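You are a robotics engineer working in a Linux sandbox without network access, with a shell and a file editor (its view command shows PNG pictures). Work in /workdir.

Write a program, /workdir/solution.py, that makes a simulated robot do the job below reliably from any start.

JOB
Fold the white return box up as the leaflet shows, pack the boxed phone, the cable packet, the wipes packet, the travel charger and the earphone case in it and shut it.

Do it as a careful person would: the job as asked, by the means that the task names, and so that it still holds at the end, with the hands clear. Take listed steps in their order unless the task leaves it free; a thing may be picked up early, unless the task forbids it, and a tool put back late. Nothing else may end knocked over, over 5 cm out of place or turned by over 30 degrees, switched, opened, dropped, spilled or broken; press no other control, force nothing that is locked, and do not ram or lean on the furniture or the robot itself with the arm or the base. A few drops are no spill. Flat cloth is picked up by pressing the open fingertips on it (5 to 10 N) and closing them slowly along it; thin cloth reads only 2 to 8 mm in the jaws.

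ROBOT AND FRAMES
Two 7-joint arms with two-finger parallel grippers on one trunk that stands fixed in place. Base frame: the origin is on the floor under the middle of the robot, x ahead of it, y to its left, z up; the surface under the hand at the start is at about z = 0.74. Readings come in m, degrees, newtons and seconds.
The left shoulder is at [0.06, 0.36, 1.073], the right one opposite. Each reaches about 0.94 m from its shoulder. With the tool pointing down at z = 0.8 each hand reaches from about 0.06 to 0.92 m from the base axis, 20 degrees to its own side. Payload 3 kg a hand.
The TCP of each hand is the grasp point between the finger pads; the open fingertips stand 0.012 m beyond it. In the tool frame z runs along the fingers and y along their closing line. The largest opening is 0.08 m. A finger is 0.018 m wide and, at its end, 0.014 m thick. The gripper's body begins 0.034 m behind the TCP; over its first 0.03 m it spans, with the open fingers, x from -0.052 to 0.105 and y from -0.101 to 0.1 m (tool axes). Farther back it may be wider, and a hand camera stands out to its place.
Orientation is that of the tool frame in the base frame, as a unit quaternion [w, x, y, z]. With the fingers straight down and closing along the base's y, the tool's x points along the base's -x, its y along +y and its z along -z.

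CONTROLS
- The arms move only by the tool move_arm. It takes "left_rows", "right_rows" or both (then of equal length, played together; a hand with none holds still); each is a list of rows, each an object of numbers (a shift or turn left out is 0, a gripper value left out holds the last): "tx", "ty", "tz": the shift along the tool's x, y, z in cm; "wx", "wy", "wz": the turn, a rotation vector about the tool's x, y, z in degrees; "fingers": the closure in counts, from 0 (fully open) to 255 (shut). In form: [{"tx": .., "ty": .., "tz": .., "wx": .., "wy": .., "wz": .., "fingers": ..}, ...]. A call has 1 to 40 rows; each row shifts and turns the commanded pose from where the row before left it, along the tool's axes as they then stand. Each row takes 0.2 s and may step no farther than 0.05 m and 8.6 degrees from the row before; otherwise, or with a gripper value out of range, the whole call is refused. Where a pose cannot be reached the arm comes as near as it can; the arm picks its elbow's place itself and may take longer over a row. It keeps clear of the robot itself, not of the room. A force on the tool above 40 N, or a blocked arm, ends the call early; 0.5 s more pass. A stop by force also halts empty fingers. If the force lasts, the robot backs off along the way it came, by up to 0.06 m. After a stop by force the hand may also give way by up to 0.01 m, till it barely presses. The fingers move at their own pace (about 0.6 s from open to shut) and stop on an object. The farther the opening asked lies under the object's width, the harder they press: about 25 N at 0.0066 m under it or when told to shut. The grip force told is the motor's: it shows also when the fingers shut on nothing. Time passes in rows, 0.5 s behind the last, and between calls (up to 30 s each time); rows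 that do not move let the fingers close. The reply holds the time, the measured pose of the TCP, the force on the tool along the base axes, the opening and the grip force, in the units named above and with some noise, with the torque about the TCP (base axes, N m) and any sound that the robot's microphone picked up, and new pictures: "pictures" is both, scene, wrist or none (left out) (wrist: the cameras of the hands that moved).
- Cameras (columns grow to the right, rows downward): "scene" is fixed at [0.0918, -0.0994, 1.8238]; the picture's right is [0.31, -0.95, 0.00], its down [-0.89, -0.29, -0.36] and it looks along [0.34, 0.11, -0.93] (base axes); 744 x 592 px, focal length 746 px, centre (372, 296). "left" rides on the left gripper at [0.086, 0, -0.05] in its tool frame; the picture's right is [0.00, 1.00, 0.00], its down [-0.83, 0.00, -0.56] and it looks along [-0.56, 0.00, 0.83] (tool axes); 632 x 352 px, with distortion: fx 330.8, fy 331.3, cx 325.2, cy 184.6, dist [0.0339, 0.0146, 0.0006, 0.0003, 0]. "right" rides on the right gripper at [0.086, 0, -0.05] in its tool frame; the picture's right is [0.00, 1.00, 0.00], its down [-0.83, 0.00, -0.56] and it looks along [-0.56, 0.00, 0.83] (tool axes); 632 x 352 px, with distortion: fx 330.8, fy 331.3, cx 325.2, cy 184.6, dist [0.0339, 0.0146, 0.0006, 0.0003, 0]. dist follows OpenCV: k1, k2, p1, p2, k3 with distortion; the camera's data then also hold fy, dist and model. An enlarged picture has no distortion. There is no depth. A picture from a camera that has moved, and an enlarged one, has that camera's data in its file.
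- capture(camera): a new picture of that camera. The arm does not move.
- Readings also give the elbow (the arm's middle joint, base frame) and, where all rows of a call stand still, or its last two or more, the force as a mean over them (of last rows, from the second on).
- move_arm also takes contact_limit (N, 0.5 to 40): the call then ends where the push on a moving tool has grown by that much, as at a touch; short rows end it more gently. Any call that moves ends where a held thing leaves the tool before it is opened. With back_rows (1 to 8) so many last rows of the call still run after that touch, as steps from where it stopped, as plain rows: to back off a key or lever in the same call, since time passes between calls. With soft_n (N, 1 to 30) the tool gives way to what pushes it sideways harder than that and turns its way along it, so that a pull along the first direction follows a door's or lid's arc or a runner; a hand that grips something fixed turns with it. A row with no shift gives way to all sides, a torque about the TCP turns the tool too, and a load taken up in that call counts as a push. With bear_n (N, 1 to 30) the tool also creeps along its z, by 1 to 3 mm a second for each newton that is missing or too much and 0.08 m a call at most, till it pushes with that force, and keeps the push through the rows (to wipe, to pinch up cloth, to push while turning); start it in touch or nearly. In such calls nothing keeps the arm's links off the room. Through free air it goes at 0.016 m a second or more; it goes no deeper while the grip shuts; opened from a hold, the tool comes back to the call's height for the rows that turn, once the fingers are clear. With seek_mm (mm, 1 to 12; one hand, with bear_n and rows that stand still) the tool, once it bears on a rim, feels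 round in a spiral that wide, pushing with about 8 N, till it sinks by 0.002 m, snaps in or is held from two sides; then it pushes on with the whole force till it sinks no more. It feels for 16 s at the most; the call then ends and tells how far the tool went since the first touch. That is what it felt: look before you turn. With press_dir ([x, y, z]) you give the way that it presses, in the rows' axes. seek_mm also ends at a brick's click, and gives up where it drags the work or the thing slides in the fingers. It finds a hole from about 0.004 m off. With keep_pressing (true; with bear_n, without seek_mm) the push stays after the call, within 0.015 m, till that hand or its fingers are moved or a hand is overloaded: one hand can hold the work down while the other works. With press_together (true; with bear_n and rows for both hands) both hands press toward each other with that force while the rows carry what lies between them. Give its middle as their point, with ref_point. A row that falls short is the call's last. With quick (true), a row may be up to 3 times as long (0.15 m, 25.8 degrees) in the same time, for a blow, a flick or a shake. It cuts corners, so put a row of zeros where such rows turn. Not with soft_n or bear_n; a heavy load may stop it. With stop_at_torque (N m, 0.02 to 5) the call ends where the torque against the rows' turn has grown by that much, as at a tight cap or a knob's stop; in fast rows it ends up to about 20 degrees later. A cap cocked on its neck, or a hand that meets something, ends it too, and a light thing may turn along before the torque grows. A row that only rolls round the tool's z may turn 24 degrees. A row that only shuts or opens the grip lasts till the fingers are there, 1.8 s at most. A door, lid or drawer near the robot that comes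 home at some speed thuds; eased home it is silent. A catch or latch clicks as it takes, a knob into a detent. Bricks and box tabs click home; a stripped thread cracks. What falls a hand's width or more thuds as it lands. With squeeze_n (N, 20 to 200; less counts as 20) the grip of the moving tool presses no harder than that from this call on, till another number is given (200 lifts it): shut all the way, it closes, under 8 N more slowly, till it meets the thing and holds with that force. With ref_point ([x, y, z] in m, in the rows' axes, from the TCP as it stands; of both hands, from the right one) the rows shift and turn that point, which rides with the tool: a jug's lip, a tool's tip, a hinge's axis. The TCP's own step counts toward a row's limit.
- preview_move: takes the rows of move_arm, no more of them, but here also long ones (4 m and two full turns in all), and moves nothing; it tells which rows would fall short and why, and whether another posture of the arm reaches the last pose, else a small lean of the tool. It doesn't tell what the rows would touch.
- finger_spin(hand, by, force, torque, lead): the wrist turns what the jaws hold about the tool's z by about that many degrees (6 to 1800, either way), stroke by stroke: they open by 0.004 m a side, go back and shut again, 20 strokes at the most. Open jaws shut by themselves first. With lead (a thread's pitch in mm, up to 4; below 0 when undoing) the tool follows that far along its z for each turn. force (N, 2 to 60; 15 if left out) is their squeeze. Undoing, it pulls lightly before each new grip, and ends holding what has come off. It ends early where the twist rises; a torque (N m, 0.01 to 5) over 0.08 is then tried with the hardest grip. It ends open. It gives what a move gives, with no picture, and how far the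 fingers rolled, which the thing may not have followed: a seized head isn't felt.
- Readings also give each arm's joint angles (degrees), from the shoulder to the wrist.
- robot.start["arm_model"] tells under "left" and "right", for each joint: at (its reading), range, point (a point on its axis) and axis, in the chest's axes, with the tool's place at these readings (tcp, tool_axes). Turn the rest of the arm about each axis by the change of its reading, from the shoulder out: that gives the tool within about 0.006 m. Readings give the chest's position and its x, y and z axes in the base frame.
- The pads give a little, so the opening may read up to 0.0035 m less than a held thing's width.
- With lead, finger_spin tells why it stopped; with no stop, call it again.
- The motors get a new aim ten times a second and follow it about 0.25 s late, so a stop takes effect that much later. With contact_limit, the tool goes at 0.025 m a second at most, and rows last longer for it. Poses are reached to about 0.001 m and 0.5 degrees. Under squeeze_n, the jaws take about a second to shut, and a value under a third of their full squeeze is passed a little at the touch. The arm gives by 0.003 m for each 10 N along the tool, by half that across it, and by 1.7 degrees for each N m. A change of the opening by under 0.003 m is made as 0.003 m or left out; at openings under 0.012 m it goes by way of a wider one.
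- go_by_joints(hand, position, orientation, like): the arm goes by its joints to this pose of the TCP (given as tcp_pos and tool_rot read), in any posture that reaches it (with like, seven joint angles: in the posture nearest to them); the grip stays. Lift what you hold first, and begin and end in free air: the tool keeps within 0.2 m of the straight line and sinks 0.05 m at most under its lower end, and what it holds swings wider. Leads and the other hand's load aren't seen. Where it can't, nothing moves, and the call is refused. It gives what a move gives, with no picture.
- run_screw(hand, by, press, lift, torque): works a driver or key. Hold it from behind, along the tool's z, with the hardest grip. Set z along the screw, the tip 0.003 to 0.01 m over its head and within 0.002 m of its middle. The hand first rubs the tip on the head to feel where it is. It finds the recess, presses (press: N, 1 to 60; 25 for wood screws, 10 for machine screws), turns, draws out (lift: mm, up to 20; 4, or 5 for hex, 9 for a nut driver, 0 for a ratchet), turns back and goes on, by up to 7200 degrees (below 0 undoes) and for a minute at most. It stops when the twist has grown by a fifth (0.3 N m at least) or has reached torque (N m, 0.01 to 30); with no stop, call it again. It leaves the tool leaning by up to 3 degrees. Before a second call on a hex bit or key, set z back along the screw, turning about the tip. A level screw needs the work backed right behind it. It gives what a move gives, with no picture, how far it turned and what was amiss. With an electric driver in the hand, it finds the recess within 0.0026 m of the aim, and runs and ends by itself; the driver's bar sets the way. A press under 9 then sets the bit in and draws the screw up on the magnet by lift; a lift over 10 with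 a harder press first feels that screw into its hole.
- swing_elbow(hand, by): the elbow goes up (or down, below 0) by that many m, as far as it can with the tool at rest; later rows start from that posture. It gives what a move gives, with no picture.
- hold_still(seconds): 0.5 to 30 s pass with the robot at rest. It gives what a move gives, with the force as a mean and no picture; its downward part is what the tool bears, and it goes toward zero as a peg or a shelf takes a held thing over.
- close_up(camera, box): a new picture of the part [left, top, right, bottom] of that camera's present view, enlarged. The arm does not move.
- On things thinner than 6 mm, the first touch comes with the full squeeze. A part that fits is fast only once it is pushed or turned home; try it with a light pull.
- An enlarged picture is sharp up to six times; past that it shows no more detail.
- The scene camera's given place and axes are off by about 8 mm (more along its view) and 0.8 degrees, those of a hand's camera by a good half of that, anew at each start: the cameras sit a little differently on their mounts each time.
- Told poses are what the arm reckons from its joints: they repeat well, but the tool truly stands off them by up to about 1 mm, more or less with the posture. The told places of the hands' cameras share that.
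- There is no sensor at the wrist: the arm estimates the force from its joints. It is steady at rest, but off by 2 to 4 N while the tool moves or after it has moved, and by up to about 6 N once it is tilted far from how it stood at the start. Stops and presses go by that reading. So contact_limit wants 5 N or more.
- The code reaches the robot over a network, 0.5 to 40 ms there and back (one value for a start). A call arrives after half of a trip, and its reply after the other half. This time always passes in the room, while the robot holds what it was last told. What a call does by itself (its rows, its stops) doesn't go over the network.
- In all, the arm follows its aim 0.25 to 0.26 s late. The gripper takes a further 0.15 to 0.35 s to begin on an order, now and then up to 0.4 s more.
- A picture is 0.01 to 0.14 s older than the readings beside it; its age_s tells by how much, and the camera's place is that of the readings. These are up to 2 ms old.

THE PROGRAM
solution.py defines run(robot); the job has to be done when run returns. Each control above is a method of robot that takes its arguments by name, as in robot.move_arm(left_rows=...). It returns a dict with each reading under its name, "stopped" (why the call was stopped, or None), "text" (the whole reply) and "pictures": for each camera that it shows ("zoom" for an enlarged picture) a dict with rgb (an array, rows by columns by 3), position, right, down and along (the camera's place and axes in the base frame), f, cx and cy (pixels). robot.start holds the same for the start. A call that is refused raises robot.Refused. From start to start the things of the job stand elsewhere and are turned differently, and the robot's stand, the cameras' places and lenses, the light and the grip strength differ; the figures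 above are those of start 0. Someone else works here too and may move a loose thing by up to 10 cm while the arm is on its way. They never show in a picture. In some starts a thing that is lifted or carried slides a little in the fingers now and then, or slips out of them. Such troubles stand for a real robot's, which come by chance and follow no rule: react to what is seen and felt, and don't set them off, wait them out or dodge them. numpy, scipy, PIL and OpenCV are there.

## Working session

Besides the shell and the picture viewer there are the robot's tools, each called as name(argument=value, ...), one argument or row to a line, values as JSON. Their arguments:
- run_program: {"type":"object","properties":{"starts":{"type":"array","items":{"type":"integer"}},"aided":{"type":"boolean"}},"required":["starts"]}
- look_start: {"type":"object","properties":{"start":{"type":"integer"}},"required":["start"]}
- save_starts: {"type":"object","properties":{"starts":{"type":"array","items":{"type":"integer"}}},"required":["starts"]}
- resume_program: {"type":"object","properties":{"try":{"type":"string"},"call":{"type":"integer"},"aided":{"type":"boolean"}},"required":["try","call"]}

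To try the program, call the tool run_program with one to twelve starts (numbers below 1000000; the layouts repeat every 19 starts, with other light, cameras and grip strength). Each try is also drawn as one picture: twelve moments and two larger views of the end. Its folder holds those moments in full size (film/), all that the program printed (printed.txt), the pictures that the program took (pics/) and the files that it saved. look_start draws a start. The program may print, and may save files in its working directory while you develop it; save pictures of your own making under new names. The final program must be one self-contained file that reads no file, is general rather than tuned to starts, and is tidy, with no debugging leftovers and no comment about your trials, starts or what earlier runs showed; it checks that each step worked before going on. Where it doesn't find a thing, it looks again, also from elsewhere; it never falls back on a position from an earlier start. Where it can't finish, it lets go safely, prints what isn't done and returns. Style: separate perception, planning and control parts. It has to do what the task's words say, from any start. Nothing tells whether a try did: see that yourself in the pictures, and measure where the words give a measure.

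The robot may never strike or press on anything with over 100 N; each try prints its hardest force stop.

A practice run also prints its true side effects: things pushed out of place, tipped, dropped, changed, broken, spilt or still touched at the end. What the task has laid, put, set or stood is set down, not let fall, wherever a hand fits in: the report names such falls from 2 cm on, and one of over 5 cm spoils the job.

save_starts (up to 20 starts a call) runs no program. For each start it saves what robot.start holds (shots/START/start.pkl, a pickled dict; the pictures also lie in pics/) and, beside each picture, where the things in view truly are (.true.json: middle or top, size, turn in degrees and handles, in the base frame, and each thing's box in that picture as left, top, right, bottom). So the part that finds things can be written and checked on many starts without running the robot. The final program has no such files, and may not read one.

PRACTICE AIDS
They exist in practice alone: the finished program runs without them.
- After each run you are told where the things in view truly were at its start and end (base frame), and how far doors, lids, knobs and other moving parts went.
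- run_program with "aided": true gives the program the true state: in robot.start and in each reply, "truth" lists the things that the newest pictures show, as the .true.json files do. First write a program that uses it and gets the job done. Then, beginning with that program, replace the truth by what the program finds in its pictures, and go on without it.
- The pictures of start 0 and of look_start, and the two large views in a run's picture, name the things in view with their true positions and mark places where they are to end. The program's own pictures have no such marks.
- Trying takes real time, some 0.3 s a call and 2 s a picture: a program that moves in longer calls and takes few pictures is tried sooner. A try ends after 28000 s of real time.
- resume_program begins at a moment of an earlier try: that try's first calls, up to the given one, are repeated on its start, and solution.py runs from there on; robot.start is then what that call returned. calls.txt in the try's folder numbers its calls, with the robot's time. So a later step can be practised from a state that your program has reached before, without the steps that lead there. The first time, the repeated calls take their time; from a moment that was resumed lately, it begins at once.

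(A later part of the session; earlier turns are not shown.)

```bash
cd /workdir/dev; cat src/7_fold*
```

```text
# ======================================================================================
# Control: folding and shutting the box
# ======================================================================================

CREASE_TIME = 6  # seconds that a fold is kept over-bent, so that it springs back less
PINCH_WIDTHS = 9.9, 10.3, 9.6, 9.9, 10.8  # mm between the jaws at which the tabs may meet their slots
SHUT = {'back': 90, 'lid': 90, 'flap': 90}
LOCKED = {'front': 90, 'top': 87, 'inner': 93, ('side', 1): 89, ('side', -1): 89}


class Folder(Worker):
    """The steps of the leaflet."""

    def fold_until(self, name, angle, spot, action, expected):
        """Work on a panel, with the box held down at a spot, until it rests at this angle or beyond."""
        def attempt():
            hand = self.hold(spot)
            if not done():
                self.expected = expected
                action(hand)
                self.watch(hand)
                self.look(hand)

        def done():
            return self.box.fold(name) >= angle

        self.insist('folding the %s' % (name if isinstance(name, str) else name[0]), attempt, done, 5)

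    def lift(self, name, edge, spot, angle=9):
        """Raise a flat panel off the table by pressing a finger's pad against its edge."""
        def pad_end(hand):
            pose = self.here(hand)
            point = pose.position + pose.axes @ vec(0, np.sign(pose.axes[:, 1] @ edge.out) * OPEN / 2, TIP)
            return (point - edge.hinge) @ edge.out - edge.width, point[2]

        def action(hand):
            way_in = [edge.pad(edge.width + 7 * MM, z * MM) for z in (50, 20, 8, 3, 0, -1.5)]
            self.approach(hand, way_in + edge.lift(0, 0, 0, 52))
            self.go(hand, way_in[:2])
            self.go(hand, way_in[2:])
            table, before, depth = pad_end(hand)[1], self.felt(hand) @ edge.out, 2.5 * MM
            self.go(hand, [edge.pad(edge.width + d * MM, table - z * MM) for d, z in ((3, 1), (1, 1.5), (-1, 2))]
                    + [edge.pad(edge.width - depth, table - 2.5 * MM)])
            for _ in range(4):
                slack, force = pad_end(hand)[0], self.felt(hand) @ edge.out - before
                squeeze = slack + depth
                more = (18 - force) / np.clip(force / max(squeeze, 0.5 * MM), 1800, 7000)
                if force > 11:
                    break
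                depth += min(more, 3 * MM)
                self.go(hand, [edge.pad(edge.width - depth, table - 2.5 * MM)])
            arc = edge.lift(np.clip(slack, -5 * MM, 4 * MM), np.clip(squeeze + more, 2 * MM, 11 * MM), table, 52)
            self.go(hand, arc + [edge.pad(edge.width + 7 * MM, edge.width / 2 + 0.03, 0)])

        self.fold_until(name, angle, spot, action, {name: 20})

    def bend(self, name, edge, spot, top, angle):
        """Push a raised panel over to `top` from outside, so that it springs back to `angle` or beyond."""
        def action(hand):
            start = np.clip(self.box.fold(name), 8, 70) + 2
            first = edge.bend(start).shifted(edge.out * 7 * MM)
            arc = [edge.bend(a) for a in np.linspace(start, top, 12)]
            self.approach(hand, [first] + arc)
            self.go(hand, [first])
            self.go(hand, arc)
            self.arms.wait(CREASE_TIME)
            self.go(hand, [edge.bend(a) for a in np.linspace(top, 55, 5)] + [edge.bend(55).shifted(UP * 0.04)])
            self.box = self.box.folded({ear: -15 for ear in family(name) - {name}})

        self.fold_until(name, angle, spot, action, {name: angle + 4})

    def fold_sides(self):
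        sides = int(self.near[0]), -int(self.near[0])
        for k in sides:
            self.lift(('side', k), side_edge(k, -0.065), ON_FLOOR)
        for k in sides[::-1]:
            self.bend(('side', k), side_edge(k, 0.02), ON_LID, 160, 84)

    def fold_ears(self, end, spot):
        def action(hand):
            cramped = self.box.frame.to_base(k * 0.1 * X)[0] < 0.45
            way_in, pinch, way_out = ear_paths(k, end, np.clip(self.box.fold(name) - 15, -15, 50), cramped)
            self.approach(hand, way_in)
            self.go(hand, way_in[:2])
            self.go(hand, way_in[2:], step=0.01)
            self.go(hand, [pinch])
            self.arms.wait(CREASE_TIME)
            self.go(hand, way_in[-1:])
            self.go(hand, way_out)

        for k in int(self.near[0]), -int(self.near[0]):
            name = 'ear', k, end
            self.fold_until(name, 80, spot, action, {name: 90})

    def raise_front_wall(self):
        def action(hand):
            way_in, carry, way_back = front_paths(self.near)
            self.approach(hand, way_in + carry)
            self.go(hand, [way_in[0].shifted(UP * 0.02)])
            self.go(hand, way_in)
            self.go(hand, [STILL.opened(0)], squeeze_n=30)
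            self.go(hand, carry)
            self.arms.wait(3)
            self.go(hand, way_back + [STILL.opened(0.05)])
            self.box = self.box.folded({'top': 5})

        self.lift('inner', inner_edge(self.near), ON_REAR_FLOOR)
        self.fold_until('front', 30, ON_REAR_FLOOR, action, {'front': 45, 'inner': 28})

    def lock_front_wall(self):
        """Roll the inner wall over the ears, pinch the two walls until the tabs are over their slots, and press."""
        def seat(hand, clicks):
            aim = vec(0, -0.079, 0.016)
            for _ in range(9):
                self.go(hand, [Pose(aim)], step=2 * MM)
                self.arms.wait(1)
                if self.arms.clicks >= clicks:
                    return True
                force = self.felt(hand)
                aim = aim + vec(force[0] / 6000, 0, -np.clip((35 - np.linalg.norm(force)) / 3000, 0, 3 * MM))
            return False

        def action(hand):
            path, clicks, give = roll_path(self.near), self.arms.clicks + 2, 1.7 * MM
            self.approach(hand, path)
            self.go(hand, path[:2])
            self.go(hand, path[2:], squeeze_n=35)
            self.arms.wait(3)
            for width in np.array(PINCH_WIDTHS) * MM:
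                for _ in range(3):
                    self.go(hand, [Pose(vec(0, -0.078, 0.029), None, 0.015)] + [STILL] * 3)
                    self.go(hand, [Pose(vec(0, -0.079, 0.022), None, width - give)] + [STILL] * 6)
                    error = self.arms.pose(hand).opening - width
                    if abs(error) < 0.4 * MM:
                        break
                    give += 0.8 * error
                if seat(hand, clicks):
                    self.box, self.expected = self.box.folded(LOCKED), {}
                    break
            self.go(hand, [STILL.opened(0.04), STILL, STILL])

        self.fold_until('front', LOCKED['front'], ON_LID, action, {'front': 55, 'inner': 90})

    def raise_lid(self):
        """Stand the back wall and the lid up, with the flap's raised edge as the handle."""
        def action(hand):
            path = stand_path(self.box, 92)
            self.approach(hand, path)
            self.go(hand, path)
            self.arms.wait(1)
            self.go(hand, path[:-6:-1] + [path[-5].shifted(Y * 0.12)])

        self.lift('flap', flap_edge(self.near), ON_LID_HINGE, 15)
        self.fold_until('back', 12, ON_WALL_LEANING, action, {'back': 21, 'lid': 10})

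    def fold_lid_rims(self):
        for k in int(self.near[0]), -int(self.near[0]):
            self.lift(('wing', k), wing_edge(k, 0.226), ON_LID_ROOT)
            self.bend(('wing', k), wing_edge(k, 0.253), ON_LID_ROOT, 152, 81)
        self.bend('flap', flap_edge(Y), ON_LID_ROOT, 108, 54)

    def crease_lid(self):
        """Stand the lid up and bend it forward, so that it stays half raised."""
        hand = self.hold(ON_WALL_LEANING)
        path = stand_path(self.box, 90) + crease_path((90, lid) for lid in np.linspace(5, 43, 7))
        self.approach(hand, path)
        self.expected = {'back': 33, 'lid': 19}
        self.go(hand, path)
        self.arms.wait(3)
        self.go(hand, crease_path([(90, 35), (90, 25), (75, 22), (60, 22), (45, 20), (30, 20)]))
        self.go(hand, [self.here(hand).shifted(vec(0, 0.04, 0.04))])
        self.watch(hand)
        self.look(hand)

    def tuck_lid(self):
        """Lower the lid with one hand while the other bends the flap in behind the front wall."""
        front, hand, near = self.front_hand, self.hold(ON_WALL_LEANING), self.near
        back, lid = min(30, self.box.fold('back')), self.box.fold('lid')
        swing = [on_lid(near, b, max(lid, 15 + b / 6), 0.135, 35) for b in np.linspace(back, 90, 8)]
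        swing += [on_lid(near, 90, *values) for values in ((36, 0.12, 36), (41, 0.1, 40), (45, 0.085, 45))]
        first = swing[0].shifted(Y * 0.03)
        self.approach(hand, [first] + swing + [caliper(near, lid) for lid in (50, 93, 50)] + swing[-1:])
        self.go(hand, [first.shifted(UP * 0.04), first])
        self.expected = {'back': 36, 'lid': 45}
        self.go(hand, swing)
        self.held = None
        self.go(front, [self.here(front).shifted(by * MM) for by in (UP * 3, vec(0, -30, 8))]
                + [Pose(vec(0, -0.14, 0.11), None, 0.06)])
        self.go(hand, [caliper(near, 50).shifted(Y * 4 * MM), caliper(near, 56)], step=0.01)
        self.go(front, [on_flap(56, 55).shifted(vec(0, -0.02, 0.012)), on_flap(56, 55)])
        folds = [(56, flap) for flap in (60, 70, 80, 90, 98, 105, 105)]
        folds += [(58, 107), (60, 108), (63, 108), (66, 108), (66, 108), (69, 108), (72, 107), (75, 106), (75, 106)]
        away = [on_flap(75, 106).shifted(by * MM) for by in (vec(0, -4, 0), vec(0, -38, 10))]
        self.arms.move({front: self.in_base([on_flap(*pair) for pair in folds] + away),
                        hand: self.in_base([caliper(near, lid) for lid in [*(pair[0] for pair in folds), 77, 79]])})
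        self.go(hand, [caliper(near, lid) for lid in (85, 90, 93)], step=3 * MM)
        self.arms.wait(CREASE_TIME)
        self.go(hand, [caliper(near, 93).shifted(vec(0, 3, 5) * MM)])
        self.go(hand, [self.here(hand).at_height(0.15)])
        self.check_shut()

    def check_shut(self):
        """See from the front that the lid has stayed down."""
        self.arms.wait(3)
        self.watch(self.front_hand)
        views = [self.eyes.view(self.front_hand)]
        box = locate_box(views, self.box.folded(SHUT), {'back': (78, 98), 'lid': (78, 100)})
        if not (box and box.fold('back') + box.fold('lid') > 173 and board_share(views, box, 'lid') > 0.7):
            raise Failed('the lid has sprung open')
        self.box, self.expected = box, {}

    def shut(self):
        self.insist('creasing the lid', self.crease_lid)
        self.insist('shutting the lid', self.tuck_lid)
```

```bash
cd /workdir/dev; cat src/8_job*; cat harness.py
```

```text
# ======================================================================================
# Control: moving the things and the blank, and the job as a whole
# ======================================================================================

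Transfer = namedtuple('Transfer', 'grip target floor')
HOVER = 0.085


class Job(Folder):

    # ---- finding everything ----

    def survey(self):
        self.arms.move({hand: [self.arms.aims[hand].at_height(1.2).opened(OPEN)] for hand in HANDS})
        views = []
        for number in (1, 0, 2, 3):
            self.arms.move({hand: [outlook(hand, number)] for hand in HANDS})
            views += [self.eyes.view(hand) for hand in HANDS]
            if number != 1:
                self.eyes.learn_colours(views)
                self.box = self.eyes.find_blank(views[-4:])
                if self.box:
                    self.room = find_room(views)
                    self.planner, self.eyes.table_edge = Planner(self.room), self.room.near
                    return
        raise Failed('the flat box is not in sight')

    def calibrate(self):
        """Look at the flat blank from several sides, to learn how the cameras sit on the hands."""
        views = []
        for hand, y, own in ((self.front_hand, -0.1, -Y), (self.lid_hand, 0.2, Y)):
            for shift, z, camera in ((0.1 * self.near, 0.16, self.near), (0.05 * own, 0.12, own), (0 * own, 0.2, own),
                                     (0.08 * self.near, 0.2, -self.near)):
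                pose = Pose(vec(0, y, z) + shift, tool(camera), OPEN).to_base(self.box.frame)
                if self.planner.room_for(hand, [pose], self.arms.posture(OTHER[hand])) >= EASY:
                    self.travel(hand, [pose])
                    views.append(self.eyes.view(hand))
            self.retire(hand)
            views.append(self.eyes.view(hand))
        box = self.eyes.calibrate(views, self.box)
        if not box:
            self.survey()
            raise Failed('the pictures of the flat box do not agree')
        self.box = box

    def search(self, names):
        """Look for these things all over the table and in the box."""
        found = {name: [] for name in names}
        for number in range(len(OUTLOOKS)):
            for hand in HANDS:
                self.retire(hand, number)
            for view in [self.eyes.view(hand) for hand in HANDS]:
                for name in names:
                    found[name] += [s for s in [sight_thing(view, name, self.room.bears)] if s and s.whole > 0.55]
            if all(any(s.whole > 0.9 for s in sightings) for sightings in found.values()):
                break
        for name, sightings in found.items():
            if not sightings:
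                raise Failed('the %s is not in sight' % name)
            self.things[name] = min(sightings, key=lambda s: s.misfit + 0.01 * (1 - s.whole)).frame

    # ---- moving a thing ----

    def has_room(self, hand, poses, least=EASY):
        return self.planner.room_for(hand, poses) >= least

    def carry_way(self, name, transfer, least):
        """The poses that carry a thing to above its target with the `least` margin for the arm, or None."""
        grip, source, obstacles = transfer.grip, self.things[name], self.obstacles(name)
        start, end = grip.at(source, self.floor_under(source)), grip.at(transfer.target, transfer.floor)
        if self.has_room(grip.hand, [start], least) and self.has_room(grip.hand, [end], least):
            for path in carry_ways(self.room, self.box, grip, THINGS[name], start, end, obstacles):
                if self.has_room(grip.hand, [start.shifted(UP * HOVER), start, *path, end], least):
                    return path
        return None

    def free_grips(self, name, spans, offset=0.0, attitudes=ATTITUDES[:1]):
        """The grips that leave the fingers room round the thing, those of the nearer hand first."""
        frame, obstacles = self.things[name], self.obstacles(name)
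        for hand in sorted(HANDS, key=lambda hand: -SIDE[hand] * frame.y)[:1 if abs(frame.y) > 0.3 else 2]:
            for grip in grips(name, frame, hand, spans, offset, attitudes):
                if min(grip.at(frame, self.floor_under(frame) + z).gap(obstacles) for z in (0, 0.03, 0.06)) > MM:
                    yield grip

    def into_box(self, name):
        """Transfers that put a thing in its slot."""
        slot = SLOTS[name]
        x, y, yaw = slot_frame(name, self.box.frame)
        return [Transfer(grip, Frame(x, y, yaw + 180 * (k < 0)), BOARD)
                for k in (1, -1) for grip in self.free_grips(name, [slot.span], k * slot.offset)]

    def onto_table(self, name, zones):
        """Transfers that put a thing on a free place outside these zones."""
        def handy(place):
            hand = 'left' if place.y > 0 else 'right'
            return any(self.has_room(hand, [grip.at(place)]) for grip in grips(name, place, hand, [SLOTS[name].span]))

        frame = self.things[name]
        zones = zones + [THINGS[other].footprint(place) for other, place in self.things.items() if other != name]
        places = list(itertools.islice(filter(handy, parking_places(self.room, name, frame, zones)), 8))
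        choices = [grip for grip in self.free_grips(name, (1, 0), attitudes=ATTITUDES)
                   if self.has_room(grip.hand, [grip.at(frame, self.floor_under(frame))], TIGHT / 2)]
        return [Transfer(grip, place, 0.0) for grip in choices for place in places]

    def move_thing(self, name, transfers):
        """Go for a thing and, unless it has been moved, make the first workable transfer; tell whether there is one."""
        options = ((transfer, self.carry_way(name, transfer, least)) for least in (EASY, TIGHT / 2) for transfer in transfers)
        transfer, path = next((option for option in options if option[1]), (None, None))
        if not transfer:
            return False
        grip, source = transfer.grip, self.things[name]
        start = grip.at(source, self.floor_under(source))
        self.retire(OTHER[grip.hand])
        self.travel(grip.hand, [start.shifted(UP * HOVER), start, *path, grip.at(transfer.target, transfer.floor)])
        self.arms.move({grip.hand: [start.shifted(UP * HOVER)]})
        self.sight(grip.hand, name)
        if (np.linalg.norm(self.things[name].origin - source.origin) < 0.015
                and abs(wrap(self.things[name].yaw - source.yaw)) < 10):
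            self.take(name, grip)
            self.put(name, transfer, path)
        return True

    def sight(self, hand, name):
        """Find a thing anew from where the hand is, or else from afar."""
        frame, view = self.things[name], self.eyes.view(hand)
        seen, there = self.sight_nearby(view, name), lies_at(view, name, frame, self.floor_under(frame))
        if seen and not (there and (seen.misfit > 1.3 * MM or np.linalg.norm(seen.frame.origin - frame.origin) > 0.02)):
            self.things[name] = seen.frame._replace(yaw=frame.yaw + wrap(seen.frame.yaw - frame.yaw, 180))
        elif not there:
            self.search([name])

    def take(self, name, grip):
        hand, frame = grip.hand, self.things[name]
        pose = grip.at(frame, self.floor_under(frame))
        self.arms.move({hand: [pose.shifted(UP * 0.045), pose.shifted(UP * 0.022)]})
        self.arms.move({hand: [pose]}, contact_limit=8)
        self.arms.move({hand: [STILL.opened(0)]}, squeeze_n=35)
        self.arms.wait(0.5)
        if not self.holds(grip):
            raise Failed('the fingers did not close on the %s' % name)

    def holds(self, grip):
        return grip.width - 6 * MM < self.arms.pose(grip.hand).opening < grip.widest + 3 * MM

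    def put(self, name, transfer, path):
        """Carry the held thing along a path and set it down; if that fails, set it back where it was."""
        grip, hand = transfer.grip, transfer.grip.hand
        start, target = self.arms.aims[hand], transfer.target
        try:
            self.arms.move({hand: [start.at_height(path[0].position[2]), *path[1:]]})
            if transfer.floor:
                found = locate_box([self.eyes.view(eye) for eye in HANDS], self.box)
                if not found:
                    raise Failed('the box is not in sight')
                self.box = found
                x, y, yaw = slot_frame(name, self.box.frame)
                target = Frame(x, y, target.yaw + wrap(yaw - target.yaw, 180))
            self.set_down(name, grip, target)
        except Failed:
            if self.holds(grip):
                self.arms.move({hand: carry_path([self.arms.aims[hand], start], grip, THINGS[name], self.obstacles(name))})
                self.set_down(name, grip, self.things[name])
            raise
        self.arms.move({hand: [self.arms.aims[hand].shifted(UP * HOVER), STILL.opened(OPEN)]})
        self.sight(hand, name)

    def set_down(self, name, grip, place):
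        hand, end = grip.hand, grip.at(place, self.floor_under(place)).opened(None)
        self.arms.move({hand: [end.at_height(self.arms.aims[hand].position[2])]})
        self.arms.attempt({hand: [end.shifted(-UP * MM)]}, contact_limit=8)
        if not self.holds(grip) or self.arms.pose(hand).position[2] > end.position[2] + 0.03:
            raise Failed('the %s did not come down' % name)
        self.arms.move({hand: [STILL.opened(grip.widest + 6 * MM), STILL]})
        self.things[name] = place

    def park(self, name, zones):
        """Put a thing aside, outside these zones; or first its neighbour, if that leaves the fingers no room."""
        def gap(other):
            return polygon_gap(THINGS[name].footprint(self.things[name]), THINGS[other].footprint(self.things[other]))

        neighbours = [other for other in self.things if other != name and other not in self.packed and gap(other) < 0.04]
        if not any(self.move_thing(one, self.onto_table(one, zones)) for one in [name, *sorted(neighbours, key=gap)]):
            raise Failed('there is no way to move the %s' % name)

    def pack(self, name):
        def action():
            if not self.move_thing(name, self.into_box(name)):
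                self.park(name, [self.box.frame.to_base(BLANK)])

        def done():
            x, y, _ = self.box.frame.from_base(THINGS[name].footprint(self.things[name])).T
            return np.abs(x).max() < 0.0935 and y.min() > -0.0685 and y.max() < 0.078

        self.release()
        self.insist('packing the %s' % name, action, done, 8)
        self.packed.append(name)

    # ---- moving the blank ----

    def make_room(self):
        """Put aside the things that lie where the blank has to go or the fingers have to work."""
        def in_the_way():
            frames = frames_between(self.box.frame, work_frame(self.room, self.box.frame), 6)
            zones = [frame.to_base(BLANK) for frame in frames]
            for name, frame in self.things.items():
                corners = THINGS[name].footprint(frame)
                if polygon_gap(corners, zones[-1]) < 0.035 or min(polygon_gap(corners, z) for z in zones) < 0.012:
                    return name, zones
            return None

        self.insist('making room', lambda: self.park(*in_the_way()), lambda: not in_the_way(), 12)

    def cage_choice(self, frames):
        """The corners and the ways for the cameras that leave the arms most room all along these frames."""
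        hands, best = (self.front_hand, self.lid_hand), (TIGHT, None)
        pushing = 1 if frames[0].from_base(frames[-1].to_base(0.281 * Y))[0] > 0 else -1
        for k, *cameras in itertools.product((pushing, -pushing), (-Y, self.near), (Y, self.near)):
            margin = min(self.planner.room_for(hand, cage_way(pose, frames))
                         for hand, pose in zip(hands, cage(k, cameras, 6 * MM)))
            best = max(best, (margin, (k, cameras)), key=lambda choice: choice[0])
            if margin >= -3 * MM:
                break
        if not best[1]:
            raise Failed('the hands have no room to move the box')
        return best[1]

    def shift_blank(self):
        """Slide the flat blank to the work place between two fingers that stand in opposite corners."""
        self.make_room()
        hands, target = (self.front_hand, self.lid_hand), work_frame(self.room, self.box.frame)
        frames = frames_between(self.box.frame, target, 4)
        k, cameras = self.cage_choice(frames)
        for hand in hands:
            self.retire(hand)
        for hand, pose in zip(hands, cage(k, cameras, 6 * MM)):
            self.travel(hand, cage_way(pose, frames))
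        self.box = locate_box([self.eyes.view(hand) for hand in hands], self.box) or self.box
        if np.linalg.norm(self.box.frame.origin - frames[0].origin) > 0.015:
            raise Failed('the box has been moved')

        def slide(gap, height, frames, step):
            self.arms.move({hand: [pose.shifted(UP * height).to_base(frame) for frame in frames]
                            for hand, pose in zip(hands, cage(k, cameras, gap))}, step)

        for gap, height, step in ((6, 50, 15), (6, 5, 15), (6, 0, 1.5), (0, 0, 2)):
            slide(gap * MM, height * MM, [self.box.frame], step * MM)
        reach = np.abs(target.to_base(BLANK) - self.box.frame.to_base(BLANK)).max()
        slide(0, 0, frames_between(self.box.frame, target, 3 + int(reach / 0.008)), 0.01)
        self.box = self.box.moved(target)
        slide(4 * MM, 0, [target], 0.01)
        slide(4 * MM, 0.05, [target], 0.04)
        self.inspect()

    def place_blank(self):
        def done():
            target = work_frame(self.room, self.box.frame)
            return np.abs(target.to_base(BLANK) - self.box.frame.to_base(BLANK)).max() < 0.015

        self.insist('moving the flat box', self.shift_blank, done)
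        self.make_room()

    # ---- the job ----

    def steps(self):
        return [('find the box', self.survey),
                ('set up the cameras', lambda: self.insist('setting up the cameras', self.calibrate)),
                ('find the things', lambda: self.search(THINGS)),
                ('lay the flat box between the hands', self.place_blank),
                ('fold the sides up', self.fold_sides),
                ('fold the front ears in', lambda: self.fold_ears(-1, ON_LID)),
                ('raise the front wall', self.raise_front_wall),
                ('roll the front wall over and lock it', self.lock_front_wall),
                ('fold the back ears in', lambda: self.fold_ears(1, ON_WALL)),
                ('raise the back wall and the lid', self.raise_lid),
                ("fold the lid's wings and flap", self.fold_lid_rims),
                *(('pack the ' + name, lambda name=name: self.pack(name)) for name in THINGS),
                ('shut the box', self.shut)]

    def withdraw(self):
        if self.planner:
            self.let_go()
            for hand in HANDS:
                self.retire(hand)


def run(robot):
    job = Job(robot)
    steps = job.steps()
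    try:
        while steps:
            steps[0][1]()
            steps.pop(0)
        print('The box is folded, packed and shut.')
    except Failed as failure:
        print('Stopped: %s. Not done: %s.' % (failure, '; '.join(name for name, _ in steps)))
    try:
        job.withdraw()
    except Failed as failure:
        print('The hands could not be taken away: %s.' % failure)


# ================= development harness (not part of the final program) =================
import pickle, traceback, time, base64, zlib
_L = open('log.txt', 'w'); _C = open('moves.txt', 'w'); _S = {'n': 0, 'truth': {}, 'job': None, 't': 0, 'step': 0}
_LOOKS, _CHECKS = [], []
_HOLDS = {k: v for k, v in globals().items() if isinstance(v, Hold)}
def _log(*a): _L.write('%d t%.0f ' % (_S['n'], _S['t']) + ' '.join(map(str, a)) + '\n'); _L.flush()
def _where(): return '>'.join(f.name for f in traceback.extract_stack() if f.name in _NAMES and f.name not in ('go', 'run', 'move', 'attempt', 'call', 'insist', 'fold_until'))
_NAMES = {n for c in (Arms, Worker, Folder, Job, Eyes) for n in vars(c)} - {'__init__'}
_PN = {('side', 1): 'right side', ('side', -1): 'left side', 'front': 'front wall', 'top': 'wall top', 'inner': 'inner wall', 'back': 'back wall', 'lid': 'lid', 'flap': 'lid flap', ('wing', 1): 'right lid wing', ('wing', -1): 'left lid wing'}
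for _k, _a in ((1, 'right'), (-1, 'left')):
    for _e, _b in ((1, 'back'), (-1, 'front')): _PN['ear', _k, _e] = _a + ' ' + _b + ' ear'
def _short(n): return n if isinstance(n, str) else n[0] + ''.join('+' if k > 0 else '-' for k in n[1:])
def _true_fold(n):
    t = _S['truth'].get('white return box ' + _PN[n]); return t.get('now') if t else None
def _f(v, k=1, d=0): return '[' + ' '.join('%.*f' % (d, x * k) for x in v) + ']'
class _Proxy:
    def __init__(s, robot): s.robot, s.start, s.Refused = robot, robot.start, robot.Refused; s.take(robot.start)
    def take(s, r):
        _S['t'] = r.get('t', _S['t'])
        for t in r.get('truth') or []: _S['truth'][t['name']] = dict(t, n=_S['n'])
    def __getattr__(s, name):
        def f(**k):
            _S['n'] += 1
            try: r = getattr(s.robot, name)(**k)
            except s.Refused as e: _log('REFUSED', name, _where(), e); raise
            s.take(r); j = _S['job']; out = []
            if name != 'capture':
                for h in HANDS:
                    if k.get(h + '_rows') or k.get('hand') == h or name == 'hold_still':
                        p, F = np.array(r[h + '_tcp_pos']), np.array(r[h + '_ft_force'])
                        if j.box: p, F = j.box.frame.from_base(p), F @ j.box.frame.axes
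                        out.append('%s %s F%s w%.1f q%s' % (h[0], _f(p, 1000, 1), _f(F), r[h + '_gripper_width'] * 1000, _f(r[h + '_joint angles'])))
            heard = [l for l in r['text'].split('\n') if 'heard' in l or 'reach' in l or 'meet' in l]
            _C.write('%d t%.1f %s %s %s %s %s\n' % (_S['n'], _S['t'], name, _where(), ' | '.join(out), r['stopped'] or '', ' '.join(heard)[:200])); _C.flush()
            if r['stopped'] and 'contact_limit' not in k or heard: _log('!', _where(), r['stopped'] or '', ' '.join(heard)[:200])
            return r
        return f
def _state(j):
    return dict(n=_S['n'], step=_S['step'], mounts=j.eyes.mounts.copy(), table=j.eyes.table.copy(), room=j.room and (*j.room[:3], tuple(j.room.leaflet)),
                box=j.box and (tuple(j.box.frame), dict(j.box.folds)), held=[k for k, v in _HOLDS.items() if v is j.held], things={k: tuple(v) for k, v in j.things.items()},
                packed=list(j.packed), aims={h: tuple(v) for h, v in j.arms.aims.items()}, expected=dict(j.expected), clicks=j.arms.clicks, truth=dict(_S['truth']))
def _restore(j, s):
    _S.update(n=s['n'], step=s['step'], truth={**s['truth'], **_S['truth']}); j.eyes.mounts.update(s['mounts']); j.eyes.table = s['table']
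    if s['room']: j.room = Room(*s['room'][:3], Frame(*s['room'][3])); j.planner = Planner(j.room); j.eyes.table_edge = j.room.near
    if s['box']: j.box = Box(Frame(*s['box'][0]), s['box'][1])
    j.held = _HOLDS[s['held'][0]] if s['held'] else None; j.things = {k: Frame(*v) for k, v in s['things'].items()}; j.packed = s['packed']
    j.arms.aims = {h: Pose(*v) for h, v in s['aims'].items()}; j.expected = s.get('expected', {}); j.arms.clicks = s['clicks']
def _check(label):
    _CHECKS.append(dict(_state(_S['job']), label=label)); pickle.dump(_CHECKS, open('checks.pkl', 'wb'))
def _wrap(owner, name):
    def deco(fn):
        real = owner[name] if isinstance(owner, dict) else getattr(owner, name)
        new = lambda *a, **k: fn(real, *a, **k)
        owner.__setitem__(name, new) if isinstance(owner, dict) else setattr(owner, name, new)
    return deco
@_wrap(Eyes, 'view')
def _(real, s, hand):
    v = real(s, hand); v.n = _S['n']; return v
def _views(vs): return [(v.n, v.camera, _S['job'].eyes.mounts[v.camera].copy(), _S['job'].eyes.table.get(v.camera), zlib.compress(v.usable.tobytes())) for v in vs]
def _dump(rec): _LOOKS.append(dict(rec, n=_S['n'], truth=dict(_S['truth']))); pickle.dump(_LOOKS, open('looks.pkl', 'wb'))
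def _box_error(b):
    t = _S['truth'].get('white return box')
    a, c = b.placements()['floor']
    return '' if not t else 'err%s %.1f' % (_f(((c + a @ vec(0, 0, .0015) - t['centre']) @ b.frame.axes)[:2], 1000, 1), wrap(b.frame.yaw - t['yaw']))
@_wrap(globals(), 'locate_box')
def _(real, views, box, ranges=(), *a, **k):
    t0 = time.process_time(); b = real(views, box, ranges, *a, **k)
    _dump(dict(kind='box', views=_views(views), box=(tuple(box.frame), box.folds), ranges=ranges, args=(a, k), found=b and (tuple(b.frame), b.folds)))
    if not b: _log('look', _where(), 'NOT FOUND'); return b
    parts = []
    for n, v in b.folds.items():
        t = _true_fold(n) if n in _PN else None
        if n in ranges or (t is not None and abs(t - v) > 4 and _S['truth']['white return box ' + _PN[n]]['n'] > _S['n'] - 2 and not (n == 'back' and b.fold('tip'))): parts.append('%s%s %.0f/%s' % ('*' * (n in ranges), _short(n), v, '?' if t is None else '%.0f' % t))
    moved = np.linalg.norm(b.frame.origin - box.frame.origin) * 1000
    if parts or moved > 2 or 'hold' not in _where(): _log('look', _where().split('>')[-2:][0] if 'hold' not in _where() else 'hold', 'moved %.0f' % moved, _box_error(b), ' '.join(parts), 'cpu %.0f' % (time.process_time() - t0))
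    return b
@_wrap(globals(), 'sight_thing')
def _(real, view, name, allowed, height=0.0):
    s = real(view, name, allowed, height); t = _S['truth'].get(name); w = _where()
    if 'notice' not in w: _dump(dict(kind='thing', views=_views([view]), name=name, height=height, found=s and (tuple(s.frame), *s[1:])))
    if t:
        e = s and ((s.frame.origin - t['centre'])[:2], wrap(s.frame.yaw - t['yaw'], 180))
        if '>sight>' in w or (s and s.whole > .9 and np.abs(e[0]).max() > .006):
            _log('sight', w.replace('>sight_nearby', '').split('>')[-2], name, s and 'err%s %.1f whole %.2f' % (_f(e[0], 1000, 1), e[1], s.whole), 'true in box', _f(_S['job'].box.frame.from_base(np.array(t['centre'])), 1000, 1), '%.1f' % wrap(t['yaw'] - _S['job'].box.frame.yaw, 180))
    return s
@_wrap(Worker, 'insist')
def _(real, s, what, action, *a, **k):
    def act():
        _check(what); action()
    return real(s, what, act, *a, **k)
@_wrap(Job, 'put')
def _(real, s, name, tr, *a, **k):
    _log('put', name, tr.grip.hand, _f(s.things[name], 1, 2), '->', _f(tr.target, 1, 2), 'lean %.0f' % np.degrees(np.arccos(-tr.grip.pose.axes[2, 2]))); return real(s, name, tr, *a, **k)
class _Stop(Exception): pass
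_print = print
def print(*a):
    _print(*a); _log('PRINT', *a)
    if a[0].startswith('Trouble'):
        _S['troubles'] = _S.get('troubles', 0) + 1
        if _S['troubles'] > CONFIG['troubles']: raise _Stop()
@_wrap(Job, 'steps')
def _(real, j):
    _S['job'] = j; out = []
    if CONFIG['state']: _restore(j, pickle.loads(zlib.decompress(base64.b64decode(CONFIG['state']))))
    for i, (name, step) in enumerate(real(j)):
        def go(i=i, name=name, step=step):
            _S['step'] = i; _check('STEP ' + name); _log('==', name); step()
            if i == 0: _log('room', _f(j.room[:3], 1, 3), _f(j.room.leaflet, 1, 3), 'box', _f(j.box.frame, 1, 3))
            if i == 1: _log('calibrated', _box_error(j.box), 'work', _f(work_frame(j.room, j.box.frame), 1, 3))
            if name.startswith(CONFIG['until']): _S['step'] = i + 1; _check('END'); raise _Stop()
        if i >= _S['step']: out.append((name, go))
    return out
_run = run
def run(robot):
    try: _run(_Proxy(robot))
    except _Stop: pass
    except Exception: _log(traceback.format_exc())
    _log('end cpu %.0f' % time.process_time(), ' '.join('%s %.0f' % (_short(n), _true_fold(n)) for n in _PN if _true_fold(n) is not None))
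```

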